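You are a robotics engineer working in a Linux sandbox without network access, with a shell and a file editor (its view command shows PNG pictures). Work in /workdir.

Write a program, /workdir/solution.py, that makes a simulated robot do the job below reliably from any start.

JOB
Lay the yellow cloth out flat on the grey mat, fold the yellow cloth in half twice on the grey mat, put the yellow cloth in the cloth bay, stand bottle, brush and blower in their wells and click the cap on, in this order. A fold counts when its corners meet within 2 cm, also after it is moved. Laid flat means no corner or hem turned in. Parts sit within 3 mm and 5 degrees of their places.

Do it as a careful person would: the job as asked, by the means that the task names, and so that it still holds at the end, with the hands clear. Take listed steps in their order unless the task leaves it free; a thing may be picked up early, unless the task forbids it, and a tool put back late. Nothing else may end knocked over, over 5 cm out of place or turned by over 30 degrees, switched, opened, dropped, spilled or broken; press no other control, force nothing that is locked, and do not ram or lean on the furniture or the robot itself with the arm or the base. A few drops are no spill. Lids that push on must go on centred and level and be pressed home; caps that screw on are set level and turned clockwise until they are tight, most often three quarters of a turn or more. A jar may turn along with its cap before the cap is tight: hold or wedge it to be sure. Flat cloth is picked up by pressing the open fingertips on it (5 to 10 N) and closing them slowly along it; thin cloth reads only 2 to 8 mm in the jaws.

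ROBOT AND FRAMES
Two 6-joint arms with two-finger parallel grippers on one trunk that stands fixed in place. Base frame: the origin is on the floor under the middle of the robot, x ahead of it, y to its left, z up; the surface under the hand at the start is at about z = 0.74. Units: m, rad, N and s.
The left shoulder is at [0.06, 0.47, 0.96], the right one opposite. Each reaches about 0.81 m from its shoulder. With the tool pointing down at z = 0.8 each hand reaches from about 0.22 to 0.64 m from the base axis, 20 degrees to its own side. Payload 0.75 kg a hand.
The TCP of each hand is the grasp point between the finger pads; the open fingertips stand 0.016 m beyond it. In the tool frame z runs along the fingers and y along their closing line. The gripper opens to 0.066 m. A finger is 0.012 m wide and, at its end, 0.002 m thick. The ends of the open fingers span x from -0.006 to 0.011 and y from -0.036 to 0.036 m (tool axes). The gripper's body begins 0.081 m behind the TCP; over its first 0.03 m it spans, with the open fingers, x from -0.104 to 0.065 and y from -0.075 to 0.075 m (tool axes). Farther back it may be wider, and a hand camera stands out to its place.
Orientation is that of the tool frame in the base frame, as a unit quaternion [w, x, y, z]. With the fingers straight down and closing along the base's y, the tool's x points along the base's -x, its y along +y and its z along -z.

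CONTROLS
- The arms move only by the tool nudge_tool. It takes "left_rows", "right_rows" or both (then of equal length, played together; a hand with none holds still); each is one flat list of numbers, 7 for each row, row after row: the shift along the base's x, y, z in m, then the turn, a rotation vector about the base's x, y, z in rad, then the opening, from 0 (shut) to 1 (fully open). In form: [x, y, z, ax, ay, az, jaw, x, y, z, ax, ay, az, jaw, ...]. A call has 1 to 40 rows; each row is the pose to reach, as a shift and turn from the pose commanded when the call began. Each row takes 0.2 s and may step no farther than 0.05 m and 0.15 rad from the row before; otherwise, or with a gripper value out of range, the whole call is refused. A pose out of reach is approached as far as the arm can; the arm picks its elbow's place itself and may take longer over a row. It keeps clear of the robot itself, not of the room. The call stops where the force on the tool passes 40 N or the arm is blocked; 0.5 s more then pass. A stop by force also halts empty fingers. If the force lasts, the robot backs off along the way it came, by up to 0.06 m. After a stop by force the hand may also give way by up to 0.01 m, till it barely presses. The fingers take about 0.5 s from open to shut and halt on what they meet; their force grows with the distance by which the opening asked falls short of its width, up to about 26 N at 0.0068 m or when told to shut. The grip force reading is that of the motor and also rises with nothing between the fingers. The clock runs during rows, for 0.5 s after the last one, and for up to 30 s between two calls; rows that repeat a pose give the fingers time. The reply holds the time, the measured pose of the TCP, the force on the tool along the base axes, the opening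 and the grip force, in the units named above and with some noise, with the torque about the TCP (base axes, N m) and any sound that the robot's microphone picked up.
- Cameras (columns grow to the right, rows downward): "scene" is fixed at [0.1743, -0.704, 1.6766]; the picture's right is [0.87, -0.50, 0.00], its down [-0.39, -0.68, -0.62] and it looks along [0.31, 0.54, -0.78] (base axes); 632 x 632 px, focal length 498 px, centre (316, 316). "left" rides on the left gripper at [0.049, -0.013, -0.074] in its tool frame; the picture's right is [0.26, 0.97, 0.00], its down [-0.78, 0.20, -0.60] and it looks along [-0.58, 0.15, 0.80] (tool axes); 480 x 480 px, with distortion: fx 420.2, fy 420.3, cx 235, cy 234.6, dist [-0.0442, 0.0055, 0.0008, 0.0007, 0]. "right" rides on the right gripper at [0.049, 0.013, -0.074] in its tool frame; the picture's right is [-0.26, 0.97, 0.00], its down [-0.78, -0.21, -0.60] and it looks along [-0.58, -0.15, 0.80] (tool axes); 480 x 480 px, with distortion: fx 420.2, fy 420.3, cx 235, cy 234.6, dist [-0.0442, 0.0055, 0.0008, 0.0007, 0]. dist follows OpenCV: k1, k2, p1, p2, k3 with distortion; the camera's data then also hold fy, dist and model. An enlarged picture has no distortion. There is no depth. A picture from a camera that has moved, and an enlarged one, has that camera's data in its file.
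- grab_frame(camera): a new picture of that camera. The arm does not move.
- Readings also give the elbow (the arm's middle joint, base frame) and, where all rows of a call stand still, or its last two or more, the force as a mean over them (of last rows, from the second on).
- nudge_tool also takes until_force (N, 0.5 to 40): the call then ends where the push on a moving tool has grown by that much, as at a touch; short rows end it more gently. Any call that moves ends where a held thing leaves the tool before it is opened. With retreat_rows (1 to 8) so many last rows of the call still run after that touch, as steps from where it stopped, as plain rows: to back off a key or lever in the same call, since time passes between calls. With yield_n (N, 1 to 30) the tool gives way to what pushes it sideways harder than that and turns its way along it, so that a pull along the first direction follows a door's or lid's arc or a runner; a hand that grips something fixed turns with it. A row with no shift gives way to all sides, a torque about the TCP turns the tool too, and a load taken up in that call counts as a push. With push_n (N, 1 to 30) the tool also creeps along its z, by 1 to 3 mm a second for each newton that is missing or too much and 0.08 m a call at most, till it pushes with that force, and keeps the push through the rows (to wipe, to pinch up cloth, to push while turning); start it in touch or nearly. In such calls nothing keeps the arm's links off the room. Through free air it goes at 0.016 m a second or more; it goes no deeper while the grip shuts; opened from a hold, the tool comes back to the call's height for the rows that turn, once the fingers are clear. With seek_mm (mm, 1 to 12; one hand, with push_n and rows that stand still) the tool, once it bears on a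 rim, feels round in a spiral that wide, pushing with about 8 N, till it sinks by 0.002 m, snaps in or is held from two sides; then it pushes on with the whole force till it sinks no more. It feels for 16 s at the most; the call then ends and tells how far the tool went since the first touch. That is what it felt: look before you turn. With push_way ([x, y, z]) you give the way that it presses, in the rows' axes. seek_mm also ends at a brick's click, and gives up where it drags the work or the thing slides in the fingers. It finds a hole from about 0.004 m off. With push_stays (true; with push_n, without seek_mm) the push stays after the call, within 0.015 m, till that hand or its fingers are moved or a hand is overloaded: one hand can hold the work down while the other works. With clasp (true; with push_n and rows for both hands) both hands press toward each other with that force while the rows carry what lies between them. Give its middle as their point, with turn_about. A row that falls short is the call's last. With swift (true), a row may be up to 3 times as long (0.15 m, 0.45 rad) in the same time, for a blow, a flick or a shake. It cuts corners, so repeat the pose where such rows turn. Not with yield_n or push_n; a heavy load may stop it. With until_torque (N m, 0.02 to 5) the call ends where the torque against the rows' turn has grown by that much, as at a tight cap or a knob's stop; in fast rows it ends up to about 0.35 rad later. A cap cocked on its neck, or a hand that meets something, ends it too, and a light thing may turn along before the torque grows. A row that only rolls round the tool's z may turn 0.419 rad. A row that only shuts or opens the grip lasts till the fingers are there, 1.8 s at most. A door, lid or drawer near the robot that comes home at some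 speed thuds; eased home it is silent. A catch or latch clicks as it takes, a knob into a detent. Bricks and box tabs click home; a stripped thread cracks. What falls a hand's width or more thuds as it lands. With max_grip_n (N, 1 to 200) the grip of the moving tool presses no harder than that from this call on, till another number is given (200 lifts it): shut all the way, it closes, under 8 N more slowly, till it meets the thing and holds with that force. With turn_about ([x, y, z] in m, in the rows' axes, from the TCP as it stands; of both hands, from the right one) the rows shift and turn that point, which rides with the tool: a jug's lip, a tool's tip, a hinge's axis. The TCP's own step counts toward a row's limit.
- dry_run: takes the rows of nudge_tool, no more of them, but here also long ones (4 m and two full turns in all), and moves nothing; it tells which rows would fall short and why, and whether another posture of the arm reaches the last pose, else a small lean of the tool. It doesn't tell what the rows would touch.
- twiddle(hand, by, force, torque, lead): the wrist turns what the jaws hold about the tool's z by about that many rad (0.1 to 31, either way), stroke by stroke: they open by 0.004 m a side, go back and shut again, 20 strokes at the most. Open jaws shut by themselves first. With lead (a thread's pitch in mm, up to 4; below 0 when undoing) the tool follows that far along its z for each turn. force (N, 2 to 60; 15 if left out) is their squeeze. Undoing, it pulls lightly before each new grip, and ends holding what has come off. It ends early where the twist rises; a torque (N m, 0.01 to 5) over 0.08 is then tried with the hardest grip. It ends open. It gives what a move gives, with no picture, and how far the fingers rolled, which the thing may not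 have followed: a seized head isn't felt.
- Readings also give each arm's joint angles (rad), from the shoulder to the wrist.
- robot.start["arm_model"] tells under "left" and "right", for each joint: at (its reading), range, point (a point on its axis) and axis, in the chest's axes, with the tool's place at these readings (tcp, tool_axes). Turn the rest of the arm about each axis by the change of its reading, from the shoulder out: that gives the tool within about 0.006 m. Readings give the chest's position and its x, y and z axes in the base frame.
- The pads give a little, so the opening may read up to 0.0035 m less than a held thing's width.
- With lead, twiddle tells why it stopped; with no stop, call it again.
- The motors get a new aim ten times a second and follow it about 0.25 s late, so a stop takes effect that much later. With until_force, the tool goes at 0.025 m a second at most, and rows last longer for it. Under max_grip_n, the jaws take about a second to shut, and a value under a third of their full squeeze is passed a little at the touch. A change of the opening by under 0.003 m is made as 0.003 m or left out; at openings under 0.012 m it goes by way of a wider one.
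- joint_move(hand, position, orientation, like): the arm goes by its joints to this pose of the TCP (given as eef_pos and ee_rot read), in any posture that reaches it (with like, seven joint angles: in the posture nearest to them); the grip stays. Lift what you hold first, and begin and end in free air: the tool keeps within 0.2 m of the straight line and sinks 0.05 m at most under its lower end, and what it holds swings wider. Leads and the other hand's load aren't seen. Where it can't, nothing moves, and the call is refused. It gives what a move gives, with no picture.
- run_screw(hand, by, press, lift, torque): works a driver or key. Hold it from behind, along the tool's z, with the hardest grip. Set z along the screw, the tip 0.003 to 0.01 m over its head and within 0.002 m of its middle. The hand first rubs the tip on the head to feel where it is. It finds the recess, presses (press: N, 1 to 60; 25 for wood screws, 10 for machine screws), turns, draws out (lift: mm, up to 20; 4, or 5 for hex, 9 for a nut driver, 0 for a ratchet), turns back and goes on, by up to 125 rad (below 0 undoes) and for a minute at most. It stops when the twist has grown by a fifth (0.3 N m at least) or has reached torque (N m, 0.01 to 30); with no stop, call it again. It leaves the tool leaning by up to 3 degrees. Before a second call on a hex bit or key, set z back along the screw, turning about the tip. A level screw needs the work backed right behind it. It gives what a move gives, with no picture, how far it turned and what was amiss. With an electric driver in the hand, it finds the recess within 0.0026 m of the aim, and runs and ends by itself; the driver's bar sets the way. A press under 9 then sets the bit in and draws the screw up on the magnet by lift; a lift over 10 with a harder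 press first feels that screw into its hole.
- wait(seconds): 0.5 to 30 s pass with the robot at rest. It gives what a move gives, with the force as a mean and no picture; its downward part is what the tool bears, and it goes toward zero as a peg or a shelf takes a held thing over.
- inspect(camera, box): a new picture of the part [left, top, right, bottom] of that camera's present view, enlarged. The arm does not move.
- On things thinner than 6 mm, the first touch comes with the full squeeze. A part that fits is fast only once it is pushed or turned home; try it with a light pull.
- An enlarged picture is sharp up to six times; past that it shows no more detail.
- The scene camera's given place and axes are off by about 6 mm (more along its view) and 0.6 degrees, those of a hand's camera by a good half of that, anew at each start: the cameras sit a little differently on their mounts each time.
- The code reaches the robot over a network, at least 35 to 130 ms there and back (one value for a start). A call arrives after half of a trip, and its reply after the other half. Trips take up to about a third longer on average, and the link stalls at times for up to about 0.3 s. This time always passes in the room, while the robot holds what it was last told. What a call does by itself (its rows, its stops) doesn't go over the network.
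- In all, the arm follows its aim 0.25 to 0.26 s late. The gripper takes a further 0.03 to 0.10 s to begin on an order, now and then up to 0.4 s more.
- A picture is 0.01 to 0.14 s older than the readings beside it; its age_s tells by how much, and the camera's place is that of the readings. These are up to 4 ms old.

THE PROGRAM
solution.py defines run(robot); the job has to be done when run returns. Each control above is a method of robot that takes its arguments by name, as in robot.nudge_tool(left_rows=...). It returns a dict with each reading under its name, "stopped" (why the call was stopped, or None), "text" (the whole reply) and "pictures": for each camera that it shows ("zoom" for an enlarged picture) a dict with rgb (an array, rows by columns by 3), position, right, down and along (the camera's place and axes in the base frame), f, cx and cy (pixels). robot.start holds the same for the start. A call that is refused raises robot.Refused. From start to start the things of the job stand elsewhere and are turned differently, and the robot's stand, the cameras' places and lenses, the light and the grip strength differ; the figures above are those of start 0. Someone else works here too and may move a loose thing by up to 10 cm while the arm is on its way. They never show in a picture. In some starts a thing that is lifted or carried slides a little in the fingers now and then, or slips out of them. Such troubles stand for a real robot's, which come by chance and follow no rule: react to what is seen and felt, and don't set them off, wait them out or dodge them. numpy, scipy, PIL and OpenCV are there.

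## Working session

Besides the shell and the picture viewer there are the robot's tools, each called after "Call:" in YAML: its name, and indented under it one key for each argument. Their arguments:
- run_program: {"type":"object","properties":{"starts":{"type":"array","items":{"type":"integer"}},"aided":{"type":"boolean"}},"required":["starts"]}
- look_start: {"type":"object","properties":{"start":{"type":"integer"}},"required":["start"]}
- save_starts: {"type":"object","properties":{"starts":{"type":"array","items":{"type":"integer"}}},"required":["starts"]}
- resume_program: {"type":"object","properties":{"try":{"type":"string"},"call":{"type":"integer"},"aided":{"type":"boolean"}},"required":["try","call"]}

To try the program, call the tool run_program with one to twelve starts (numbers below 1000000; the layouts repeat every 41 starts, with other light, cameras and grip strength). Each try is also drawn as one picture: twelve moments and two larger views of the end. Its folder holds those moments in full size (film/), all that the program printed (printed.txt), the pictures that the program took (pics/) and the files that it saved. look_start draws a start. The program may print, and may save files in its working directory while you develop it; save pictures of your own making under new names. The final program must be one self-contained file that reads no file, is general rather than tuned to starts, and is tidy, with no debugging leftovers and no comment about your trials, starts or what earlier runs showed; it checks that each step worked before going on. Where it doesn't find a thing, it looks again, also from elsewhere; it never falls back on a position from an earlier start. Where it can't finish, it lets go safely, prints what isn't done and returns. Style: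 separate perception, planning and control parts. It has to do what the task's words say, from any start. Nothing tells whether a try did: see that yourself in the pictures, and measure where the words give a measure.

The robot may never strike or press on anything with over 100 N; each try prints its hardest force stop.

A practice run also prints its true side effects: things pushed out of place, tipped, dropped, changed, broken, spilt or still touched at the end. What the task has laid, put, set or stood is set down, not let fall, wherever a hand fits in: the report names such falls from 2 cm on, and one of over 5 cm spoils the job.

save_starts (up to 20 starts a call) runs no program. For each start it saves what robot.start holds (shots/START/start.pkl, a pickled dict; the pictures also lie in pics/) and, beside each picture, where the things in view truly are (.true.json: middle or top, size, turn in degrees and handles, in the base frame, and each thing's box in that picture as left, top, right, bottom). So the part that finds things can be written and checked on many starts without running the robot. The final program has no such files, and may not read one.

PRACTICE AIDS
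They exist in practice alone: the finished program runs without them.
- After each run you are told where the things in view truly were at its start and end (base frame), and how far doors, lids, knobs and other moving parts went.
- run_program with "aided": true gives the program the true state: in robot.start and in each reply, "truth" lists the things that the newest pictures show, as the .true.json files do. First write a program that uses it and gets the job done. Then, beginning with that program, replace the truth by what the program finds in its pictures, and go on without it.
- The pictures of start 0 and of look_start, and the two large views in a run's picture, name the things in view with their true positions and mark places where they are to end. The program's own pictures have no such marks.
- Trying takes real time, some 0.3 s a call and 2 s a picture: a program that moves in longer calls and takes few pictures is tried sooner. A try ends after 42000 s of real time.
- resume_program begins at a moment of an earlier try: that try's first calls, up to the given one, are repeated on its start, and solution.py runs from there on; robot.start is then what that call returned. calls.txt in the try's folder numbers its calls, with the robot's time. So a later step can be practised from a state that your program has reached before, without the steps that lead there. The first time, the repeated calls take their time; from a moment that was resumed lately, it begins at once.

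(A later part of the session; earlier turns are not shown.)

```bash
cd /workdir; grep -hE "SOUND|TEXT" runs/046_start{5,14,22}/log.txt | cut -c1-420 | head -12; echo; cat src/e_parts.py
```

```text
[152 237] SOUND heard snap
[152 237] TEXT ['heard: snap'] ['stopped', 'text', 'clock', 'chest position', 'chest axes', 'heard', 'truth', 'pictures']
[156 248] SOUND heard snap
[156 248] TEXT ['heard: snap'] ['stopped', 'text', 'clock', 'chest position', 'chest axes', 'heard', 'truth', 'pictures']
[170 278] SOUND heard snap
[170 278] TEXT ['heard: snap'] ['stopped', 'text', 'clock', 'chest position', 'chest axes', 'heard', 'truth', 'pictures']

# ======================================================================================================
# Perception: the parts
# ======================================================================================================
# Colours as their mean and spread, relative to the mat's grey.
PART_COLOURS = {"white": ((-0.03, -0.01, 0.62), (0.07, 0.05, 0.3)), "teal": ((-0.7, 0.17, 0.15), (0.18, 0.07, 0.6)),
                "red": ((0.95, -0.12, -0.6), (0.22, 0.09, 0.5)), "steel": ((-0.05, -0.05, 0.2), (0.17, 0.09, 0.6)),
                "bristle": ((0.08, -0.05, -0.4), (0.06, 0.05, 0.4)), "black": ((0.01, 0.0, -0.75), (0.05, 0.05, 0.45)),
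                "orange": ((0.62, -0.82, -0.05), (0.12, 0.22, 0.4))}
BACKDROPS = {"table": ((-0.17, 0.13, 0.3), (0.05, 0.045, 0.3)), "board": ((-0.31, -0.13, -0.1), (0.06, 0.05, 0.4)),
             "mat": ((0.0, 0.0, 0.0), (0.03, 0.03, 0.2)), "case": ((-0.12, 0.22, -0.35), (0.06, 0.06, 0.45)),
             "cloth": ((0.17, -0.95, 0.55), (0.1, 0.3, 0.4)), "floor": ((0.42, -0.14, 0.0), (0.14, 0.1, 0.4))}
KEY_COLOURS = {"bottle": ("teal", 0.048), "brush": ("red", 0.024), "blower": ("orange", 0.077), "cap": ("teal", 0.014)}  # with heights
LEAST_MATCH = {"bottle": 0.42, "brush": 0.3, "blower": 0.3, "cap": 0.35}
# How freely a part's pose may change in a fit: shifts along its own axes, and turns about them.
STANDING_PLAY = np.array([0.02, 0.02, 0.0007, 0.008, 0.008, 1e-4])
LYING_PLAY = np.array([0.001, 0.02, 0.02, 0.4, 0.015, 1e-4])
GRIPPED_PLAY = np.array([0.003, 0.001, 0.0002, 0.006, 0.006, 1e-4])
CARRIED_PLAY = np.array([0.0003, 0.0005, 0.0006, 0.006, 0.02, 1e-4])
SEATED_PLAY = np.array([0.0007, 0.0007, 0.008, 0.025, 0.025, 1e-4])


def support_height(case, point, radius):
    """The height of what bears a thing of this radius at this point."""
    local = at_height(case.inv()(point), 0.0)[None]
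    levels = ((BLOCK_BOX, CASE_TOP, 0.0), (CASE_BOX, BAY_FLOOR, 0.0), (BOARD_BOX, BOARD_TOP, 0.6 * radius))
    return next((top for box, top, overhang in levels if box_distance(local, box, top)[0] < overhang), TABLE)


class Part:
    """A part with its pose: the origin is the middle of its foot, and z runs to its top."""

    def __init__(self, name, pose):
        self.name, self.pose, self.axis = name, pose, pose.r[:, 2]
        self.heights, self.radii, self.colours = (np.array(column) for column in zip(*PROFILES[name]))
        self.length, self.radius = self.heights[-1], self.radii.max()
        self.middle = pose([0, 0, self.length / 2])
        self.upright, self.lying = self.axis[2] > 0.9, abs(self.axis[2]) < 0.5
        self.bottom = (pose.p[2] + self.heights * self.axis[2] - self.radii * norm(self.axis[:2]))[:3].min()

    @staticmethod
    def resting(name, case, point, yaw=None):
        """Standing with its foot at a point, or lying with its middle there and its top to the bearing `yaw`."""
        part = Part(name, Pose(point, np.eye(3)))
        floor = support_height(case, point, part.radius)
        if yaw is None:
            return Part(name, Pose(at_height(point, floor), np.eye(3)))
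        turn = rot_z(yaw) @ rot_y(np.pi / 2)
        return Part(name, Pose(at_height(point, floor + part.radii[1]) - part.length / 2 * turn[:, 2], turn))

    def reversed(self):
        return Part(self.name, self.pose @ Pose([0, 0, self.length], np.diag([1.0, -1, -1])))

    def distance(self, points):
        local = self.pose.inv()(points)
        beyond = np.column_stack([norm(local[:, :2]) - self.radius, np.abs(local[:, 2] - self.length / 2) - self.length / 2])
        return norm(np.maximum(beyond, 0)) + np.minimum(beyond.max(1), 0)

    def hull(self):
        """Points on its surface, in its own frame."""
        heights = np.linspace(0.002, self.length, 2 + int(self.length / 0.02))
        return np.vstack([circle(0, 0, np.interp(height, self.heights, self.radii), height, 8) for height in heights])

    def rings(self, count=24):
        return np.array([circle(0, 0, radius, height, count) for height, radius in zip(self.heights, self.radii)])

    def draw(self, view, corner, shape, scale=1.0):
        """An image of the index of the band that is seen, else -1, from the pixel `corner` on; and the order of drawing."""
        pixels = ((view.project(self.pose(self.rings())) - corner) * scale).astype(np.float32)
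        order = np.argsort(-np.abs((self.heights[1:] + self.heights[:-1]) / 2 - self.pose.inv()(view.pose.p)[2]))
        image = np.zeros(shape, np.uint8)
        for band in order:
            fill(image, cv2.convexHull(pixels[band:band + 2].reshape(-1, 2))[:, 0], int(band) + 1)
        return image.astype(int) - 1, order

    def edges(self, view):
        """Its visible edges: points and directions in its own frame, and the colours on their two sides."""
        eye, rings, lines = self.pose.inv()(view.pose.p), self.rings(40), []
        for k, ring in enumerate(rings):
            lines.append((ring, np.roll(ring, -1, 0) - np.roll(ring, 1, 0), k - 1, k))
        for k, (rise, widening) in enumerate(zip(np.diff(self.heights), np.diff(self.radii))):
            cosine = (self.radii[k] + widening / rise * (eye[2] - self.heights[k])) / norm(eye[:2])
            for side in (1, -1) if rise > 0.004 and abs(cosine) < 1 else ():
                out = heading(bearing(eye) + side * np.arccos(cosine))
                ends = self.radii[k:k + 2, None] * out + self.heights[k:k + 2, None] * UP
                limb = np.linspace(*ends, int(rise / 0.0015) + 2)[1:-1]
                lines.append((limb, np.tile(ends[1] - ends[0], (len(limb), 1)), k, k))
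        points, tangents = (np.vstack([line[column] for line in lines]) for column in (0, 1))
        owners = np.vstack([np.tile(line[2:], (len(line[0]), 1)) for line in lines])
        pixels, normals = view.edge_normals(self.pose(points), tangents @ self.pose.r.T)
        inside = view.shows(self.pose(points), 4)
        bands, order = self.draw(view, np.zeros(2), view.size[::-1])
        sides = np.column_stack([bands[tuple(np.round(pixels[inside] + s * 1.6 * normals[inside]).astype(int).T[::-1])] for s in (-1, 1)])
        front = sides[np.arange(len(sides)), np.append(np.argsort(order), -1)[sides].argmax(1)]
        colours = self.colours[sides]
        seen = (owners[inside] == front[:, None]).any(1) & (colours[:, 0] != colours[:, 1])
        return points[inside][seen], tangents[inside][seen], colours[seen]


def mat_grey(views, calibration):
    """By camera: the colour that the mat has in its pictures."""
    ground = calibration.mat(ground_grid([-0.15, -0.15], (11, 11), 0.03, TABLE))
    samples = {}
    for view in views:
        colours, clear = top_view(view, ground, calibration.arm)
        samples.setdefault(view.camera, []).extend(colours[clear & (np.abs(colours[..., :2]).max(-1) < 0.2)])
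    return {camera: np.median(found, 0) if len(found) > 10 else np.array([0, 0, 4.7]) for camera, found in samples.items()}


class Sight:
    """A picture as the chance of each part's colour at each pixel. `clear`: where nothing known is in front."""

    def __init__(self, view, calibration, others=()):
        self.view = view
        self.colours = view.colours() - calibration.grey[view.camera].astype(np.float32)
        fits = {name: np.exp(-0.5 * (((self.colours - np.float32(mean)) / np.float32(spread)) ** 2).sum(-1))
                for name, (mean, spread) in {**PART_COLOURS, **BACKDROPS}.items()}
        backdrop = sum(fits[name] for name in BACKDROPS) + 0.02
        self.chance = {name: fits[name] / (fits[name] + backdrop) for name in PART_COLOURS}
        self.bare = (fits["table"] + fits["board"]) / backdrop
        self.clear = ~robot_mask(view, calibration.arm)
        for part in others:
            self.hide(part)

    def hide(self, part):
        if self.view.shows(part.middle, -150):
            covered = part.draw(self.view, np.zeros(2), self.clear.shape)[0] >= 0
            self.clear &= cv2.dilate(covered.astype(np.uint8), np.ones((5, 5), np.uint8)) == 0

    def blobs(self, colour):
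        """The middles of the largest patches of a colour."""
        mask = cv2.morphologyEx(((self.chance[colour] > 0.6) & self.clear).astype(np.uint8), cv2.MORPH_CLOSE, np.ones((5, 5), np.uint8))
        _, _, stats, middles = cv2.connectedComponentsWithStats(mask)
        return [middles[k] for k in 1 + np.argsort(-stats[1:, cv2.CC_STAT_AREA])[:4] if stats[k, cv2.CC_STAT_AREA] > 12]

    def match(self, part, colours=None):
        """How well the picture shows the part there, up to 1, and how much its word counts."""
        view = self.view
        if not view.shows(part.middle, -20):
            return 0.0, 0.0
        step = 0.0015 * view.focal[0] / norm(part.middle - view.pose.p)  # pixels between samples
        outline = view.project(part.pose(part.hull()))
        corner = outline.min(0) - 5 * step
        shape = np.minimum((outline.max(0) - corner) / step + 6, 150).astype(int)[::-1]
        bands = part.draw(view, corner, shape, 1 / step)[0]
        pixels = corner + step * np.stack(np.indices(shape)[::-1], -1)
        clear = sample(self.clear.astype(np.uint8), pixels, 0) > 0
        around = (cv2.dilate((bands >= 0).astype(np.uint8), np.ones((7, 7), np.uint8)) > 0) & (bands < 0) & clear
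        scores, weights = [], []
        for colour in colours or set(part.colours[:-1]):
            own = np.isin(bands, np.flatnonzero(part.colours == colour)) & clear
            if own.any():
                chance = sample(self.chance[colour], pixels, 0)
                spill = chance[around].sum() / max(own.sum(), around.sum() / 2) if colour == KEY_COLOURS[part.name][0] else 0
                scores.append(chance[own].mean() - min(spill, 1))
                weights.append(np.sqrt(own.sum()))
        if not scores:
            return 0.0, 0.0
        return np.average(scores, weights=weights), clear[bands >= 0].mean() * min(step / 2, 1.5)


def match(sights, part):
    scores, weights = np.transpose([sight.match(part) for sight in sights])
    return scores @ weights / (weights.sum() + 0.15)


def climb(sights, part, moves):
    """Try moves (shift, turn about the middle) in the part's own frame, in ever smaller steps, while it matches better."""
    best, middle = match(sights, part), Pose([0, 0, part.length / 2], np.eye(3))
    for size in (1.0, 0.5, 0.25):
        for _ in range(4):
            before = best
            for move in np.vstack([moves, -np.array(moves)]) * size:
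                moved = Part(part.name, part.pose @ middle @ Pose(move[:3], rot_exp(move[3:])) @ middle.inv())
                best, part = max((best, part), (match(sights, moved), moved), key=lambda option: option[0])
            if best == before:
                break
    return best, part


def fit_edges(sights, part, play, pivot=0.0):
    """Fit the part's edges to those in the pictures, within the given play about a height on its axis; or None."""
    start, errors = part.pose.shifted(pivot * part.axis), np.zeros(6)

    def placed(by):
        return start @ Pose(by[:3], rot_exp(by[3:])) @ Pose(-pivot * UP, np.eye(3))
    for reach in (0.003, 0.0015, 0.0008):
        part, found = Part(part.name, placed(errors)), []
        for sight in sights:
            view = sight.view
            points, tangents, colours = part.edges(view)
            if len(points) < 8:
                continue
            pixels, normals = view.edge_normals(part.pose(points), tangents @ part.pose.r.T)
            size = view.focal[0] / norm(part.middle - view.pose.p)
            offsets = np.arange(-max(reach * size, 1.5) - 3, max(reach * size, 1.5) + 3.1, 0.5)
            lines = pixels[:, None] + offsets[:, None] * normals[:, None]
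            level = sum(sample(sight.chance[colour], lines, 0) * ((colours[:, 1:] == colour) * 1.0 - (colours[:, :1] == colour))
                        for colour in set(part.colours[:-1]))
            rise = ndimage.correlate1d(level, np.r_[[-1] * 6, 0, [1] * 6] / 6)[:, 6:-6]
            best = rise.argmax(1)
            pixels = view.sharpen(pixels + offsets[6:-6][best][:, None] * normals, normals)
            good = (rise.max(1) > 0.3) & (sample(sight.clear.astype(np.uint8), lines, 0).min(1) > 0)
            found.append((view, points[good], view.sharpen(pixels, normals)[good], normals[good], size))
        if sum(len(entry[1]) for entry in found) < 15:
            return None
        for _ in range(4):
            residuals, slopes = numeric_jacobian(lambda by: np.concatenate([
                ((view.project(placed(errors + by)(points)) - pixels) * normals).sum(1) / (0.6 + size * reach / 5)
                for view, points, pixels, normals, size in found]), 6)
            trust = 0.2 / (1 + residuals ** 2)
            errors -= np.linalg.solve(slopes.T @ (trust[:, None] * slopes) + np.diag(play ** -2.0),
                                      slopes.T @ (trust * residuals) + errors / play ** 2)
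    return Part(part.name, placed(errors))


def locate_part(name, sights, room, expected=None):
    """The part as it stands or lies somewhere on the table; None if the pictures do not show it."""
    case, (colour, height) = room.case, KEY_COLOURS[name]
    lying = Part.resting(name, case, case.p, 0.0)
    options = [] if expected is None else [expected]
    for sight in sights:
        for pixel in sight.blobs(colour):
            guesses = [Part.resting(name, case, sight.view.on_plane(pixel, BOARD_TOP + height))]
            point = sight.view.on_plane(pixel, TABLE + lying.radius)
            guesses += [Part.resting(name, case, point + (lying.length / 2 - height) * heading(yaw), yaw)
                        for yaw in np.arange(0, np.pi if name == "cap" else 2 * np.pi, np.pi / 8)]
            guesses = [part for part in guesses if room.on_table(part.middle)]
            options += [part for part in guesses[:1] if part.upright] + sorted(guesses[1:], key=lambda part: -sight.match(part)[0])[:1]
    options = sorted(((match(sights, part), part) for part in options), key=lambda option: -option[0])
    finalists = [part for lies in (False, True) for part in islice((part for score, part in options if score > 0.1 and part.lying == lies), 1)]
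    shift, turn = 0.006 * np.eye(6)[:3], 0.2 * np.eye(6)[3]
    results = [climb(sights, part, [shift[1], shift[2], turn] if part.lying else shift[:2]) for part in finalists]
    score, part = max(results, key=lambda option: option[0], default=(0, None))
    if score < LEAST_MATCH[name]:
        return None
    if part.lying or part.upright:
        rests = Part.resting(name, case, *((part.middle, bearing(part.axis)) if part.lying else (part.pose.p,)))
        part = max(part, rests, key=lambda option: match(sights, option) + 0.02 * (option is rests))
    return fit_edges(sights, part, LYING_PLAY if part.lying else STANDING_PLAY) or part


def follow_part(sights, part):
    """A resting part, measured anew; None if it is not within a few millimetres of where it was."""
    shift, turn = 0.004 * np.eye(6)[:3], 0.1 * np.eye(6)[3]
    score, moved = climb(sights, part, [shift[1], shift[2], turn] if part.lying else shift[:2])
    if score < LEAST_MATCH[part.name] - 0.05 or norm(moved.middle - part.middle) > 0.012:
        return None
    return fit_edges(sights, moved, LYING_PLAY if part.lying else STANDING_PLAY) or moved


def held_part(sight, part, tool, lifted):
    """A part in the fingers, measured anew. Once it is lifted, it may have slid along its axis and turned between the pads."""
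    sight.clear[:] = True
    turn = np.column_stack([np.cross(tool.r[:, 1], part.axis), tool.r[:, 1], part.axis])
    options = [(sight.match(slid, set(part.colours[:-1]) - {"black"})[0] - 0.05 * (abs(slide) > 0.001), slid)
               for slide in (np.r_[-0.044:-0.003:0.002, 0, 0.004:0.013:0.002] if lifted else [0])
               for slid in [Part(part.name, Pose(part.pose.p + slide * part.axis, turn))]]
    score, best = max(options, key=lambda option: option[0])
    play = CARRIED_PLAY if lifted else GRIPPED_PLAY
    if lifted and abs(part.axis @ UP) < 0.9:
        return part
    return (fit_edges([sight], best, play, best.pose.inv()(tool.p)[2]) if score > 0.25 else None) or part


def follow_case(sight, case, reach=0.004):
    """The case is loose: its frame as the edges of its block and wells now show it."""
    view, colours, errors = sight.view, sight.view.colours(), np.zeros(3)
    size = view.focal[0] / norm(case([0.128, 0, CASE_TOP]) - view.pose.p)
    play = np.array([reach, reach, 4 * reach])

    def placed(by):
        return case @ Pose([0.128 + by[0], by[1], 0], rot_z(by[2])) @ Pose([-0.128, 0, 0], np.eye(3))
    for pixels_off in np.maximum(reach * size * np.array([1, 0.6, 0.3, 0]), 2):
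        points, tangents, expected, weights, _ = fixture_edges(view, view.pose, {"case": placed(errors)}, 2.5)
        pixels, normals = view.edge_normals(points, tangents)
        pixels, found = find_steps(colours, pixels, normals, expected, pixels_off)
        found &= (weights == 1) & (sample(sight.clear.astype(np.uint8), pixels, 0) > 0)
        if found.sum() < 15:
            return case
        local, pixels, normals = placed(errors).inv()(points[found]), view.sharpen(pixels, normals)[found], normals[found]
        for _ in range(3):
            residuals, slopes = numeric_jacobian(lambda by: ((view.project(placed(errors + by)(local)) - pixels) * normals).sum(1), 3)
            trust = 0.3 / (max(0.6, pixels_off / 5) ** 2 + residuals ** 2)
            errors -= np.linalg.solve(slopes.T @ (trust[:, None] * slopes) + np.diag(play ** -2.0),
                                      slopes.T @ (trust * residuals) + errors / play ** 2)
    return placed(errors)


def is_bare(sights, points):
    """Whether the pictures show nothing but table or board at these points, as far as they show them."""
    for sight in sights:
        pixels = sight.view.project(points)
        seen = sight.view.shows(points, 2) & (sample(sight.clear.astype(np.uint8), pixels, 0) > 0)
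        points = points[~(seen & (sample(sight.bare, pixels, 0) > 0.25))]
    return len(points) < 3


def end_darkness(sights, cap):
    """For the cap's foot and its top: how much darker than its side that end looks, or NaN if it is not seen."""
    sums, weights = np.zeros(2), np.zeros(2)
    for sight, end in product(sights, (0, 1)):
        view, height = sight.view, end * cap.length
        eye = cap.pose.inv()(view.pose.p) - height * UP
        side = [cap.radius * heading(bearing(eye) + angle) + z * UP for angle in (-0.7, 0, 0.7) for z in (0.008, 0.014, 0.02)]
        pixels = view.project(cap.pose(np.vstack([circle(0, 0, 0.004, height, 8), side])))
        facing = unit(eye)[2] * (1 if end else -1)
        if facing > 0.25 and view.shows(cap.middle, 20) and sample(sight.clear.astype(np.uint8), pixels, 0).all():
            light, weight = sample(sight.colours, pixels)[:, 2], (facing / norm(eye)) ** 2
            sums[end] += weight * (np.median(light[8:]) - np.median(light[:8]))
            weights[end] += weight
    return sums / np.where(weights > 0.4, weights, np.nan)


def right_way_round(sights, cap, case):
    """The cap with its open end as its foot. An end that is not seen counts as half dark."""
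    foot, top = end_darkness(sights, cap)
    if not cap.lying:
        hollow = np.nanmax([foot, top, 0.0]) > 0.5
        return cap.reversed() if hollow == cap.upright else cap
    inward = 0.1 * np.sign(cap.axis @ (cap.middle - case.p))
    return cap if np.nan_to_num(foot, nan=0.75) + inward > np.nan_to_num(top, nan=0.75) else cap.reversed()
```

```bash
cd /workdir; cat src/c_calib.py src/p_survey.py
```

```text
# ======================================================================================================
# Perception: pictures and calibration
# ======================================================================================================
# Colours as (log R/G, log B/G, log G); only differences between them are used, so light and cast drop out.
COLOURS = {"table": (-0.24, 0.19, 0.0), "mat": (-0.055, 0.025, -0.33), "board": (-0.43, -0.17, -0.2),
           "board side": (-0.05, -0.2, -0.6), "case": (-0.2, 0.35, -0.75), "block": (-0.045, 0.045, 0.0),
           "block side": (-0.045, 0.045, -0.45), "well": (-0.07, 0.08, -0.95)}
COLOUR_SPREAD = np.array([0.09, 0.09, 0.42])


def sample(image, pixels, outside=9.0):
    pixels = np.asarray(pixels, np.float32)
    flat = pixels.reshape(-1, 2)
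    width = 4096
    padded = np.zeros((-(-max(len(flat), 1) // width) * width, 2), np.float32)
    padded[:len(flat)] = flat
    values = cv2.remap(image, padded.reshape(-1, width, 2), None, cv2.INTER_LINEAR,
                       borderMode=cv2.BORDER_CONSTANT, borderValue=(outside,) * 4)
    return values.reshape((-1,) + image.shape[2:])[:len(flat)].reshape(pixels.shape[:-1] + image.shape[2:])


def fill(image, polygon, value):
    cv2.fillPoly(image, [np.round(np.clip(polygon, -3000, 3000) * 16).astype(np.int32)], value, shift=4)


class View:
    """A picture with its camera. `pose` is the camera's true pose as far as it is known."""

    def __init__(self, camera, picture, joints, opening):
        self.camera, self.rgb, self.joints, self.opening = camera, picture["rgb"], joints, opening
        axes = np.column_stack([picture["right"], picture["down"], picture["along"]])
        self.read = Pose(picture["position"], Rotation.from_matrix(axes).as_matrix())
        self.pose = self.read
        self.focal = np.array([picture["f"], picture.get("fy", picture["f"])], float)
        self.centre = np.array([picture["cx"], picture["cy"]], float)
        self.dist = np.array(picture.get("dist", np.zeros(5)), float)
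        self.size = np.array(self.rgb.shape[1::-1])

    def colours(self, blur=0.7):
        logs = np.log(cv2.GaussianBlur(self.rgb.astype(np.float32), (0, 0), blur) + 4)
        return np.dstack([logs[..., 0] - logs[..., 1], logs[..., 2] - logs[..., 1], logs[..., 1]])

    def project(self, points, pose=None):
        pose = pose or self.pose
        local = (np.asarray(points) - pose.p) @ pose.r
        xy = np.clip(local[..., :2] / np.maximum(local[..., 2:], 1e-3), -2, 2)
        x, y, k = xy[..., 0], xy[..., 1], self.dist
        r2 = x * x + y * y
        gain = 1 + r2 * (k[0] + r2 * (k[1] + r2 * k[4]))
        return self.centre + self.focal * np.stack([x * gain + 2 * k[2] * x * y + k[3] * (r2 + 2 * x * x),
                                                    y * gain + k[2] * (r2 + 2 * y * y) + 2 * k[3] * x * y], -1)

    def rays(self, pixels):
        pixels = np.asarray(pixels, float)
        matrix = np.array([[self.focal[0], 0, self.centre[0]], [0, self.focal[1], self.centre[1]], [0, 0, 1]])
        xy = cv2.undistortPoints(pixels.reshape(-1, 1, 2), matrix, self.dist).reshape(pixels.shape)
        return unit(at_height(xy, 1.0) @ self.pose.r.T)

    def on_plane(self, pixels, z):
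        rays = self.rays(pixels)
        return self.pose.p + rays * ((z - self.pose.p[2]) / np.minimum(rays[..., 2], -1e-3))[..., None]

    def shows(self, points, margin=0):
        pixels = self.project(points)
        ahead = (np.asarray(points) - self.pose.p) @ self.pose.r[:, 2] > 0.03
        return ahead & np.all((pixels >= margin) & (pixels <= self.size - 1 - margin), -1)

    def edge_normals(self, points, tangents, pose=None):
        pixels = self.project(points, pose)
        along = unit(self.project(points + 1e-3 * unit(tangents), pose) - pixels)
        return pixels, np.column_stack([-along[:, 1], along[:, 0]])

    def sharpen(self, pixels, normals):
        """Move edge pixels along their normals to the middle of the colour step."""
        steps = np.arange(-2.5, 2.6, 0.25)
        image = cv2.GaussianBlur(self.rgb.astype(np.float32), (0, 0), 0.6)
        lines = sample(image, pixels[:, None] + steps[:, None] * normals[:, None])
        change = lines[:, -3:].mean(1) - lines[:, :3].mean(1)
        slope = np.maximum(((lines[:, 2:] - lines[:, :-2]) * change[:, None]).sum(-1), 0) ** 2 + 1e-6
        return pixels + normals * np.clip(slope @ steps[1:-1] / slope.sum(1), -1, 1)[:, None]


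def rectangle(box, z):
    x0, x1, y0, y1 = box
    return np.array([[x0, y0, z], [x1, y0, z], [x1, y1, z], [x0, y1, z]])


def circle(x, y, radius, z, n=24):
    angles = np.linspace(0, 2 * np.pi, n, endpoint=False)
    return np.column_stack([x + radius * np.cos(angles), y + radius * np.sin(angles), np.full(n, z)])


def outline_points(polygon, step):
    """Points along a closed polygon, and its direction at each."""
    points, tangents = [], []
    for a, b in zip(polygon, np.roll(polygon, -1, 0)):
        n = max(1, int(norm(b - a) / step))
        points.append(a + (np.arange(n)[:, None] + 0.5) / n * (b - a))
        tangents.append(np.tile(b - a, (n, 1)))
    return np.vstack(points), np.vstack(tangents)


def fixture_faces(name, eye):
    """The faces of the mat or of the case on its board that are seen from `eye`, back to front."""
    if name == "mat":
        return [(rectangle((-MAT_HALF, MAT_HALF) * 2, TABLE + 0.0005), "mat")]
    faces = []
    for box, foot, top, colour, side in ((BOARD_BOX, TABLE, BOARD_TOP, "board", "board side"),
                                         (CASE_BOX, BOARD_TOP, CASE_TOP, "case", "case")):
        rim = rectangle(box, top)
        for a, b in zip(rim, np.roll(rim, -1, 0)):
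            if np.cross(b - a, UP) @ (eye - a) > 0:
                faces.append((np.array([a, b, at_height(b, foot), at_height(a, foot)]), side))
        faces.append((rim, colour))
    block = rectangle(BLOCK_BOX, CASE_TOP)
    if eye[0] < BLOCK_BOX[0]:
        faces.append((np.vstack([block[[0, 3]], at_height(block[[3, 0]], BAY_FLOOR)]), "block side"))
    faces.append((block, "block"))
    return faces + [(circle(*well, CASE_TOP), "well") for well in WELLS.values()]


def fixture_edges(view, pose, fixtures, gap):
    """The fixtures' edges as a camera at `pose` should see them: points, directions, colour steps, weights, owners."""
    border = 120
    faces = [(frame(polygon), colour, owner) for owner, (name, frame) in enumerate(fixtures.items())
             for polygon, colour in fixture_faces(name, frame.inv()(pose.p))]
    labels = np.zeros(view.size[::-1] + 2 * border, np.uint8)
    for index, (polygon, _, _) in enumerate(faces):
        bent = np.vstack([np.linspace(a, b, 6) for a, b in zip(polygon, np.roll(polygon, -1, 0))])
        fill(labels, view.project(bent, pose) + border, index + 1)
    colours = np.array([COLOURS["table"]] + [COLOURS[colour] for _, colour, _ in faces])
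    found = []
    for index, (polygon, colour, owner) in enumerate(faces):
        if colour in ("case", "block side"):
            continue
        points, tangents = outline_points(polygon, 0.006 if colour in ("block", "well") else 0.01)
        pixels, normals = view.edge_normals(points, tangents, pose)
        keep = ((points - pose.p) @ pose.r[:, 2] > 0.05) & np.all((pixels > -110) & (pixels < view.size + 110), 1)
        sides = [labels[tuple(np.round(pixels[keep] + border + s * gap * normals[keep]).astype(int).T[::-1])]
                 for s in (1, -1)]
        step = colours[sides[0]] - colours[sides[1]]
        seen = (np.maximum(*sides) == index + 1) & np.any(step != 0, 1)
        weight = 0.3 if colour.startswith("board") else 1.0
        found.append((points[keep][seen], tangents[keep][seen], step[seen], np.full(seen.sum(), weight),
                      np.full(seen.sum(), owner)))
    return [np.concatenate(column) for column in zip(*found)]


def step_match(seen, expected):
    return np.exp(-0.5 * (((seen - expected) / COLOUR_SPREAD) ** 2).sum(-1))


def find_steps(colours, pixels, normals, expected, reach):
    """Search along the normals for the expected colour steps. Gives the pixels, and which were found."""
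    offsets = np.arange(-reach - 3, reach + 3.1, 0.5)
    lines = sample(colours, pixels[:, None] + offsets[:, None] * normals[:, None])
    expected = expected[:, None]
    weights = expected / COLOUR_SPREAD ** 2
    slope = ((lines[:, 6:-2] - lines[:, 2:-6]) * weights).sum(-1) / (weights * expected).sum(-1)
    fitting = np.where(step_match(lines[:, 8:] - lines[:, :-8], expected) > 0.1, slope, 0)
    rows, best = np.arange(len(pixels)), fitting[:, 2:-2].argmax(1) + 2
    before, peak, after = slope[rows, best - 2], slope[rows, best], slope[rows, best + 2]
    found = (fitting[rows, best] > 0.3) & (peak >= before) & (peak >= after)
    shift = offsets[4:-4][best] + np.clip((before - after) / (2 * (before - 2 * peak + after) - 1e-9), -1, 1)
    return pixels + shift[:, None] * normals, found


def aim_roughly(view, pose, fixtures, reach, rolls):
    """Turn the camera's pose so that the fixtures' edges fall near those in the picture."""
    colours = view.colours(1.5)
    points, tangents, expected = (column[::2] for column in fixture_edges(view, pose, fixtures, 4)[:3])
    grid = np.arange(-reach, reach + 1, 4)
    shifts = np.stack(np.meshgrid(grid, grid), -1).reshape(-1, 1, 2)
    best_score, best = 0.0, pose
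    for roll in rolls:
        rolled = Pose(pose.p, pose.r @ rot_z(roll))
        pixels, normals = view.edge_normals(points, tangents, rolled)
        seen = sample(colours, pixels + shifts + 4 * normals) - sample(colours, pixels + shifts - 4 * normals)
        scores = np.maximum(0, step_match(seen, expected) - 1.5 * step_match(0, expected)).sum(1)
        if scores.max() > best_score:
            du, dv = shifts[scores.argmax(), 0] / view.focal
            best_score, best = scores.max(), Pose(pose.p, rolled.r @ rot_exp([dv, -du, 0]))
    return best


def nudged(pose, by):
    return Pose(pose.p + by[:3], pose.r @ rot_exp(by[3:6]))


def numeric_jacobian(function, size, step=1e-5):
    value = function(np.zeros(size))
    return value, np.column_stack([(function(step * e) - value) / step for e in np.eye(size)])


class Calibration:
    """Both arms' errors, the scene camera's error and the places of mat and case, fitted to all pictures."""
    SLOTS = {"left": slice(0, 18), "right": slice(18, 36), "scene": slice(36, 42)}
    FIXTURES = slice(42, 48)
    PRIOR = np.concatenate([ArmModel.PRIOR, ArmModel.PRIOR, [0.007] * 3, [0.008] * 3, [0.03, 0.03, 0.1] * 2])
    UNSTEADINESS = np.array([3e-4] * 3 + [7e-4] * 3)  # of a single picture's pose, beyond the model

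    def __init__(self, mat, case):
        """mat and case: rough (x, y, yaw)."""
        self.rough = np.concatenate([mat, case])
        self.sightings, self.finger_sightings = [], []
        self.grey = {}  # by camera: the colour of neutral grey
        self.covariance = np.diag(self.PRIOR ** 2)
        self.adopt(np.zeros(48))

    def adopt(self, errors):
        self.errors = errors
        self.arm = {hand: ArmModel(hand, errors[self.SLOTS[hand]]) for hand in HANDS}
        self.fixtures = self.frames(errors[self.FIXTURES])
        self.mat, self.case = self.fixtures["mat"], self.fixtures["case"]

    def frames(self, errors):
        places = (self.rough + errors).reshape(2, 3)
        return {name: Pose([x, y, 0], rot_z(yaw)) for name, (x, y, yaw) in zip(("mat", "case"), places)}

    def camera_pose(self, view):
        if view.camera == "scene":
            return nudged(view.read, self.errors[self.SLOTS["scene"]])
        arm = self.arm[view.camera]
        return arm.true_tool(view.joints[view.camera], view.read @ CAMERA_MOUNT[view.camera].inv()) @ arm.mount

    def pose_jacobian(self, view, pose):
        """How the camera's pose and the fixtures' places follow from the errors."""
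        jacobian = np.zeros((12, 48))
        jacobian[6:, self.FIXTURES] = np.eye(6)
        own = jacobian[:6, self.SLOTS[view.camera]]
        if view.camera == "scene":
            own[:] = np.eye(6)
            return jacobian
        arm = self.arm[view.camera]
        axes, points, tool = arm_frames(view.camera, view.joints[view.camera] + arm.zeros)
        axes, points = np.vstack([np.eye(3), axes]), np.vstack([points[[0, 0, 0]], points])
        own[:3, :3], own[:3, 12:15], own[3:, 15:18] = np.eye(3), tool.r, np.eye(3)
        own[:3, 3:12], own[3:, 3:12] = np.cross(axes, pose.p - points).T, (axes @ pose.r).T
        return jacobian

    def edge_residuals(self, view, pose, places, edges):
        """Pixel residuals of found edges, and their Jacobian for the camera's pose and the fixtures' places."""
        local, owners, pixels, normals, weights = edges

        def residuals(by):
            mat, case = self.frames(places + by[6:]).values()
            points = np.where(owners[:, None] == 0, mat(local), case(local))
            return weights * ((view.project(points, nudged(pose, by)) - pixels) * normals).sum(1)
        return numeric_jacobian(residuals, 12)

    def register(self, view):
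        """Fit the fixtures to a picture. Gives the fitted pose and places with their information, or None."""
        start = self.camera_pose(view)
        jacobian = self.pose_jacobian(view, start)
        spread = jacobian @ self.covariance @ jacobian.T + np.diag(np.r_[3 * self.UNSTEADINESS, [1e-4] * 6] ** 2)
        relative = np.sqrt(np.diag(spread))
        pose, places, colours = start, self.errors[self.FIXTURES].copy(), view.colours()
        rough = relative[3:6].max() > 0.007
        if rough:
            rolls = np.radians([-6, -4, -2, 0, 2, 4, 6] if relative[5] > 0.015 else [0])
            pose = aim_roughly(view, pose, self.fixtures, 72 if relative[3:6].max() > 0.015 else 32, rolls)
        stiffness = np.linalg.inv(spread)
        for reach in (14, 10, 6, 3, 2) if rough else (8, 4, 2):
            fixtures = self.frames(places)
            points, tangents, expected, weights, owners = fixture_edges(view, pose, fixtures, 2.5)
            pixels, normals = view.edge_normals(points, tangents, pose)
            pixels, found = find_steps(colours, pixels, normals, expected, reach)
            if found.sum() < 30:
                return None
            if reach <= 3:
                pixels = view.sharpen(pixels, normals)
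            local = np.where(owners[:, None] == 0, fixtures["mat"].inv()(points), fixtures["case"].inv()(points))
            edges = [column[found] for column in (local, owners, pixels, normals, weights)]
            scale = max(0.5, reach / 5)
            for _ in range(3):
                residuals, slopes = self.edge_residuals(view, pose, places, edges)
                trust = 1 / (scale ** 2 + residuals ** 2)
                information = slopes.T @ (trust[:, None] * slopes)
                drift = np.r_[pose.p - start.p, rot_log(start.r.T @ pose.r), places - self.errors[self.FIXTURES]]
                step = -np.linalg.solve(information + stiffness, slopes.T @ (trust * residuals) + stiffness @ drift)
                pose, places = nudged(pose, step), places + step[6:]
        if np.median(np.abs(residuals)) > 0.4 or drift @ stiffness @ drift > 60:
            return None
        slack = np.diag(np.r_[self.UNSTEADINESS, [0] * 6] ** 2)
        return pose, places, np.linalg.solve(np.eye(12) + information @ slack, information)

    def add(self, view):
        """Learn from a picture of the fixtures, and give it its best pose."""
        fit = self.register(view)
        if fit is not None:
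            self.sightings.append((view, *fit))
            self.solve()
        view.pose = self.camera_pose(view)
        return fit is not None

    def add_fingers(self, view):
        """Learn where a hand's camera sits from the outline of its open fingers."""
        points, tangents = [], []
        for side in (1, -1):
            for a, b, n in ((0, 1, 24), (1, 2, 8), (3, 4, 20)):
                points.append(np.linspace(FINGER[a], FINGER[b], n + 4)[2:-2] * [1, side, 1])
                tangents.append(np.tile((FINGER[a] - FINGER[b]) * [1, side, 1] * side, (n, 1)))
        points, tangents = np.vstack(points), np.vstack(tangents)
        grey = cv2.GaussianBlur(view.rgb.astype(np.float32).mean(2), (0, 0), 0.8)
        prior, mount = ArmModel.PRIOR[12:], CAMERA_MOUNT[view.camera]
        errors = self.errors[self.SLOTS[view.camera]][12:].copy()
        for reach in (34, 24, 12, 6, 3):
            pixels, normals = view.edge_normals(points, tangents, nudged(mount, errors))
            offsets = np.arange(-reach - 2, reach + 2.1, 0.5)
            lines = sample(grey, pixels[:, None] + offsets[:, None] * normals[:, None], np.nan)
            rise = np.nan_to_num(lines[:, 4:] - lines[:, :-4])
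            best = (rise / (np.nan_to_num(lines[:, :-4], nan=255) + 10) ** 2).argmax(1)
            found = rise[np.arange(len(best)), best] > 8
            pixels = pixels + normals * offsets[2:-2][best][:, None]
            for _ in range(2):
                pixels = view.sharpen(pixels, normals)
            scale = max(0.5, reach / 6)
            for _ in range(4):
                residuals, slopes = numeric_jacobian(
                    lambda by: ((view.project(points, nudged(mount, errors + by)) - pixels) * normals).sum(1), 6)
                trust = found / (scale ** 2 + residuals ** 2) / 8
                information = slopes.T @ (trust[:, None] * slopes)
                errors -= np.linalg.solve(information + np.diag(prior ** -2.0),
                                          slopes.T @ (trust * residuals) + errors / prior ** 2)
        if (found & (np.abs(residuals) < 0.7)).sum() >= 50:
            self.finger_sightings.append((view.camera, errors, information))
            self.solve()

    def solve(self):
        for _ in range(3):
            normal, gradient = np.diag(self.PRIOR ** -2.0), self.errors / self.PRIOR ** 2
            for view, fitted, places, information in self.sightings:
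                pose = self.camera_pose(view)
                jacobian = self.pose_jacobian(view, pose)
                miss = np.r_[pose.p - fitted.p, rot_log(fitted.r.T @ pose.r), self.errors[self.FIXTURES] - places]
                trust = 1.0 if view is self.sightings[-1][0] else 1 / (1 + miss @ information @ miss / 30)
                normal = normal + trust * jacobian.T @ information @ jacobian
                gradient = gradient + trust * jacobian.T @ information @ miss
            for hand, errors, information in self.finger_sightings:
                slot = slice(self.SLOTS[hand].start + 12, self.SLOTS[hand].stop)
                normal[slot, slot] += information
                gradient[slot] += information @ (self.errors[slot] - errors)
            self.covariance = np.linalg.inv(normal)
            self.adopt(self.errors - self.covariance @ gradient)
        for view, *_ in self.sightings:
            view.pose = self.camera_pose(view)

    def doubt(self, hand, point):
        """The standard error of the hand's place near a point, relative to the case."""
        q = self.arm[hand].joints(Pose(point, tool_turn(bearing(point - SHOULDER[hand]), 0.3)))
        if q is None:
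            return np.inf
        axes, points, _ = arm_frames(hand, q)
        axes, points = np.vstack([np.eye(3), axes]), np.vstack([points[[0, 0, 0]], points])
        jacobian = np.zeros((3, 48))
        jacobian[:, self.SLOTS[hand]][:, :12] = np.hstack([np.eye(3), np.cross(axes, point - points).T])
        jacobian[:, 45:48] = -np.column_stack([np.eye(3)[:, :2], np.cross(UP, point - self.case.p)])
        return np.sqrt(np.trace(jacobian @ self.covariance @ jacobian.T))


def robot_mask(view, arms):
    """Pixels that the robot itself may cover."""
    mask = np.zeros(view.size[::-1], np.uint8)
    for hand in HANDS:
        if hand == view.camera:
            tool = view.pose @ arms[hand].mount.inv()
            inward = np.array([0, (JAW_SPAN - view.opening[hand]) / 2 + 0.001, 0])
            hull = np.vstack([FINGER + [0, 0, 0.002], [[0.035, 0.036, -0.05], [0.035, 0.08, -0.06],
                                                       [-0.03, 0.037, -0.06], [-0.03, 0.08, -0.06]]]) - inward
            for side in (1, -1):
                points = hull * [1, side, 1]
                pairs = np.linspace(points[:, None], points[None], 8).reshape(-1, 3)
                pairs = tool(pairs)[(tool(pairs) - view.pose.p) @ view.pose.r[:, 2] > 0.01]
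                fill(mask, cv2.convexHull(view.project(pairs).astype(np.float32))[:, 0], 1)
            mask = cv2.dilate(mask, np.ones((5, 5), np.uint8))
            continue
        for centre, radius in zip(*robot_balls(arms[hand], view.joints[hand])):
            depth = (centre - view.pose.p) @ view.pose.r[:, 2]
            if depth > 0.05:
                pixel = tuple(int(v) for v in np.clip(view.project(centre), -5000, 5000))
                cv2.circle(mask, pixel, int(1.1 * radius * view.focal[0] / depth) + 2, 1, -1)
    return mask > 0


# Balls (x, y, z, radius) that cover a gripper, in its tool frame.
GRIPPER_BALLS = np.array(
    [[0.004, y, 0.006, 0.011] for y in (-0.034, -0.017, 0, 0.017, 0.034)]
    + [[0.002, y, -0.015, 0.016] for y in (-0.038, 0, 0.038)] + [[0, y, -0.045, 0.024] for y in (-0.044, 0, 0.044)]
    + [[0, y, -0.088, 0.032] for y in (-0.05, 0, 0.05)] + [[0.047, y, -0.09, 0.02] for y in (-0.013, 0.013)]
    + [[-0.045, 0, -0.11, 0.028], [-0.078, -0.012, -0.108, 0.028], [-0.078, 0.012, -0.108, 0.028],
       [0, 0, -0.13, 0.042], [0, 0, -0.165, 0.04]])
FINGER_BALLS = 11  # so many of them, the first, cover the fingers


def robot_balls(arm, q):
    """Centres and radii of balls that cover an arm; the gripper's come first."""
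    _, points, tool = arm_frames(arm.hand, q + arm.zeros)
    shoulder, elbow, wrist = points[0], points[2], points[3]
    centres = np.vstack([tool(GRIPPER_BALLS[:, :3]), np.linspace(wrist, elbow, 8), np.linspace(elbow, shoulder, 8),
                         shoulder - np.outer([0.06, 0.12], UP)])
    return arm.base(centres), np.r_[GRIPPER_BALLS[:, 3], [0.045] * 8, [0.05] * 8, 0.08, 0.11]


def table_colour(colours):
    """The commonest bluish colour among samples from the table's plane."""
    bluish = colours[(colours[:, 1] - colours[:, 0] > 0.15) & (colours[:, 1] > -0.05) & (colours[:, 2] < 8)]
    bluish = bluish[::max(1, len(bluish) // 1500)]
    if len(bluish) < 20:
        return None
    bluish = bluish[bluish[:, 2] > np.percentile(bluish[:, 2], 90) - 0.55]
    near = norm(bluish[:, None, :2] - bluish[None, :, :2]) < 0.05
    return np.median(bluish[near[near.sum(1).argmax()]], 0)


def find_fixtures(views, arms):
    """Rough (x, y, yaw) of the mat and the case from pictures, by matching top views; None if either is not seen."""
    cell, corner, shape = 0.01, np.array([-0.1, -1.1]), (120, 190)
    ground = at_height(corner + cell * np.stack(np.indices(shape), -1), BOARD_TOP)
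    names = ("table", "mat", "board", "case")
    votes = np.zeros(shape + (len(names),), np.float32)
    seen = np.zeros(shape, np.float32)
    for view in views:
        pixels = view.project(ground)
        clear = view.shows(ground) & (sample(robot_mask(view, arms).astype(np.float32), pixels) < 0.5)
        clear &= ground[..., 0] > PLATFORM_FRONT
        colours = sample(view.colours(1.2), pixels)
        table = table_colour(colours[clear])
        if table is None:
            continue
        for k, name in enumerate(names):
            miss = (colours - table - np.subtract(COLOURS[name], COLOURS["table"])) / [0.08, 0.08, 0.35]
            votes[..., k] += clear * np.exp(-0.5 * (miss ** 2).sum(-1))
        seen += clear
    votes /= np.maximum(seen, 1)[..., None]
    local = at_height(cell * (np.stack(np.indices((59, 59)), -1) - 29), 0.0)
    places = []
    for name, yaws in (("mat", np.arange(-45, 45, 3)), ("case", np.arange(-180, 180, 4))):
        best = (0.0, None)
        for yaw in np.radians(yaws):
            x, y = (local @ rot_z(yaw))[..., :2].transpose(2, 0, 1)

            def inside(box, grow=0.0):
                return (x > box[0] - grow) & (x < box[1] + grow) & (y > box[2] - grow) & (y < box[3] + grow)
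            pattern = np.zeros(local.shape[:2] + (len(names),), np.float32)
            if name == "mat":
                box = (-MAT_HALF, MAT_HALF) * 2
                pattern[inside(box, 0.03)], pattern[inside(box)] = (1, -1, 0, 0), (-1, 1, -1, -1)
            else:
                pattern[inside(BOARD_BOX, 0.02)], pattern[inside(BOARD_BOX)] = (0.3, 0, -1, 0), (-1, -1, 2, -1)
                pattern[inside(CASE_BOX)], pattern[inside(BLOCK_BOX)] = (-0.5, -0.5, -2, 2), (-0.5, 1, -1, -1)
            scores = cv2.matchTemplate(votes, pattern, cv2.TM_CCORR) / np.maximum(pattern, 0).sum()
            if scores.max() > best[0]:
                index = np.array(np.unravel_index(scores.argmax(), scores.shape))
                best = (scores.max(), np.r_[corner + cell * (index + 29), yaw])
        if best[0] < 0.1:
            return None
        places.append(best[1])
    return places
# ======================================================================================================
# Control: the first look round
# ======================================================================================================
# Looks as (x, y of the target, distance, swing, tilt, roll): the right hand's in the case's frame, the left's in the mat's.
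SURVEY = [{"right": (-0.13, 0.0, 0.42, 0.0, -0.35, 0.0), "left": (0.0, 0.12, 0.42, 0.0, -0.3, 0.0)},
          {"right": (-0.12, -0.13, 0.38, -0.8, -0.15, 0.0)},
          {"right": (-0.12, 0.13, 0.38, 0.7, -0.15, 0.0), "left": (0.0, 0.1, 0.33, 0.5, 0.2, -0.5)},
          {"right": (0.05, 0.0, 0.3, -0.7, 0.0, -0.3), "left": (-0.05, 0.1, 0.3, -0.5, 0.1, 0.6)},
          {"right": (0.0, 0.3, 0.3, 0.3, 0.2, -0.6), "left": (0.0, 0.2, 0.4, -0.2, -0.2, -0.3)}]


def survey(rig):
    """Find the mat, the case and the leaflet, and calibrate both arms. Gives the pictures taken."""
    views = [rig.view(camera, picture) for camera, picture in rig.robot.start["pictures"].items()]
    arms = {hand: rig.arm(hand) for hand in HANDS}
    places = find_fixtures(views, arms)
    for facing in (0.0, 0.6, -0.6):
        if places is None:
            rig.follow({hand: joint_path(rig.joints[hand], arms[hand].joints(Pose([0.36, -0.3 * SIDE[hand], 1.1], tool_turn(facing))))
                        for hand in HANDS}, hold=1)
            views += [rig.look(camera) for camera in ("scene",) + HANDS]
            places = find_fixtures(views, arms)
    if places is None:
        raise Failed("the mat and the case are not to be seen")
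    calibration = rig.calibration = Calibration(*places)
    room = rig.room = Room(calibration)
    for view in sorted(views, key=lambda view: view.camera != "scene"):
        if view.camera in HANDS:
            calibration.add_fingers(view)
        calibration.add(view)
    frames = {"right": "case", "left": "mat"}
    for looks in SURVEY:
        goals = {}
        for hand, (x, y, distance, *how) in looks.items():
            target = calibration.fixtures[frames[hand]]([x, y, TABLE])
            goal = plan_view(room, hand, target, distance, {**rig.joints, **goals} if goals else None, *how)
            goals.update({} if goal is None else {hand: goal})
        views += rig.look_from(goals)
    leaflet = find_leaflet(views, calibration)
    if leaflet is not None:
        room.leaflet, room.leaflet_half = leaflet, LEAFLET_HALF + 0.02
    for x, roll in ((0.33, 0.0), (0.5, 2.7)):  # the postures of the second fold
        holds = {hand: Hold([x, -0.07 - 0.13 * SIDE[hand], 0.93], -SIDE[hand] * roll, 0.75 * SIDE[hand] * LEFTWARD) for hand in HANDS}
        goals = {hand: room.admits(hand, hold.pose, JAW_SPAN, 0.03) for hand, hold in holds.items()}
        views += rig.look_from({hand: goal for hand, goal in goals.items() if goal is not None})
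    for view in views:
        view.pose = calibration.camera_pose(view)
    calibration.grey = mat_grey(views, calibration)
    return views
```

```bash
cd /workdir; for s in 1 5 12 14 18 22 24 26 29 31 34; do n=$(grep -m1 SOUND runs/046_start$s/log.txt | sed 's/^\[\([0-9]*\).*/\1/'); echo "start $s: $(grep SOUND runs/046_start$s/log.txt | tr '\n' ' ')"; grep -E "^($n) " runs/046_start$s/trace.txt | cut -c1-200; done; grep -h "heard" runs/046_start1/log.txt | cut -c1-200; cut -c1-170 runs/046_start12/log.txt | sed -n 1,60p | grep -v "in hand\|gripped"
```

```text
start 1: 
start 5: [152 237] SOUND heard snap 
152 236.6 {'right_rows': 12, 'push_n': 25, 'push_way': [0, 0, -1]} ('l', [345, 70, 959], [0, 0, 0], 0.066) ('r', [615, -410, 875], [8, 1, 29], 0.0) 
start 12: [210 327] SOUND heard snap 
210 327.0 {'right_rows': 12, 'push_n': 25, 'push_way': [0, 0, -1]} ('l', [333, 72, 951], [0, 0, 0], 0.0661) ('r', [609, -409, 875], [8, 0, 27], 0.0) 
start 14: [156 248] SOUND heard snap 
156 248.0 {'right_rows': 12, 'push_n': 25, 'push_way': [0, 0, -1]} ('l', [338, 73, 955], [0, 0, 1], 0.066) ('r', [613, -408, 874], [15, 3, 29], 0.0) 
start 18: 
start 22: [170 278] SOUND heard snap 
170 277.5 {'right_rows': 12, 'push_n': 25, 'push_way': [0, 0, -1]} ('l', [507, 76, 944], [0, -1, 0], 0.066) ('r', [611, -458, 875], [7, 1, 29], 0.0) 
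start 24: [138 189] SOUND heard snap 
138 189.2 {'right_rows': 12, 'push_n': 25, 'push_way': [0, 0, -1]} ('l', [335, 70, 949], [0, 0, 0], 0.066) ('r', [610, -355, 875], [12, 3, 30], 0.0) 
start 26: [158 226] SOUND heard snap 
158 226.0 {'right_rows': 12, 'push_n': 25, 'push_way': [0, 0, -1]} ('l', [330, 69, 944], [0, 0, 0], 0.066) ('r', [565, -458, 876], [10, 2, 29], 0.0) 
start 29: [170 264] SOUND heard snap 
170 263.7 {'right_rows': 12, 'push_n': 25, 'push_way': [0, 0, -1]} ('l', [497, 69, 931], [0, 0, 0], 0.066) ('r', [612, -463, 874], [6, 0, 27], 0.0) 
start 31: [165 245] SOUND heard snap 
165 244.8 {'right_rows': 12, 'push_n': 25, 'push_way': [0, 0, -1]} ('l', [331, 71, 950], [-1, 0, -1], 0.0659) ('r', [616, -457, 875], [10, 1, 27], 0.0) 
start 34: [145 230] SOUND heard snap 
145 230.3 {'right_rows': 12, 'push_n': 25, 'push_way': [0, 0, -1]} ('l', [327, 68, 939], [0, 0, 0], 0.066) ('r', [559, -357, 874], [6, 2, 28], 0.0) 
[19 34] doubt [(1.1), (0.9)] 15 13 leaflet [205, 75, 0] -5
[19 34] found in 4.4 ('blower', ('err', [-0.0, 0.5, -0.1], 'tilt', 0, 'seen', (0.4)), (0.39)) ('bottle', ('err', [-0.1, 0.3, 0.5], 'tilt', 0, 'seen', (0.3)), (0.73)) ('br
[19 34] cleared
[23 49] examined bottle [-144, 34] err [-0.2, 0.1, 0.4] tilt 0 seen 0.3
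[31 61] picked bottle pitch 0.0 opening 0.0302 14.6 held [4, -1, 49]
[49 83] let go bottle [129, 61, 751]
[51 85] sits bottle True true [0.3, -0.9, -0.2] 0 err [-0.6, -0.3, 0.1] tilt 0 seen 0.6
[53 88] examined brush [-144, -28] err [-0.1, 0.2, -0.2] tilt 0 seen 0.5
[62 101] picked brush pitch 0.0 opening 0.0175 12.0 held [3, -2, 45]
[94 136] let go brush [127, 4, 752]
[96 139] sits brush True true [-0.7, 0.2, 0.0] 0 err [0.8, -0.6, -2.2] tilt 0 seen 0.5
[102 147] searched blower err [-0.1, 0.5, -0.2] tilt 0 seen 0.3
[108 155] searched blower err [0.2, 0.6, -0.2] tilt 0 seen 0.3
[114 163] searched blower err [0.2, 0.7, -0.2] tilt 0 seen 0.3
[114 163] examine raised Failed('the blower does not stay in its place')
[120 172] searched blower err [0.2, 0.7, -0.2] tilt 0 seen 0.3
[124 177] searched blower err [-0.4, 0.3, -0.1] tilt 0 seen 0.3
[126 179] examined blower [-144, -95] err [-0.2, -0.2, -0.2] tilt 0 seen 0.3
[134 191] picked blower pitch 0.0 opening 0.0326 4.3 held [2, -1, 46]
[145 205] let go blower [127, -57, 750]
[147 208] sits blower True true [-0.5, 0.9, 0.0] 0 err [-0.2, -0.4, -2.3] tilt 0 seen 0.5
[151 218] examined cap [-200, 117] err [0.8, 0.2, -0.1] tilt 90 seen 89.9
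[158 233] picked cap pitch 1.85 opening 0.0229 9.0 held [-10, -1, 2]
[165 245] let go cap [-159, -191, 752]
[169 258] examined cap [-164, -177] err [0.2, -0.2, 0.6] tilt 90 seen 89.9
[177 275] picked cap pitch 0.95 opening 0.0229 8.1 held [16, 0, 16]
[184 287] let go cap [-160, -175, 740]
[186 293] examined cap [-162, -176] err [0.1, -0.1, -0.3] tilt 0 seen 0.1
[194 304] picked cap pitch 0.0 opening 0.0229 9.2 held [4, -2, 24]
[205 319] let go cap [127, 62, 831]
[210 327] SOUND heard snap
[210 327] TEXT ['heard: snap'] ['stopped', 'text', 'clock', 'chest position', 'chest axes', 'heard', 'truth', 'pictures']
[213 331] sits cap True true [-0.9, 0.4, -1.2] 0 err [1.0, -0.7, -1.0] tilt 0 seen 0.1
```

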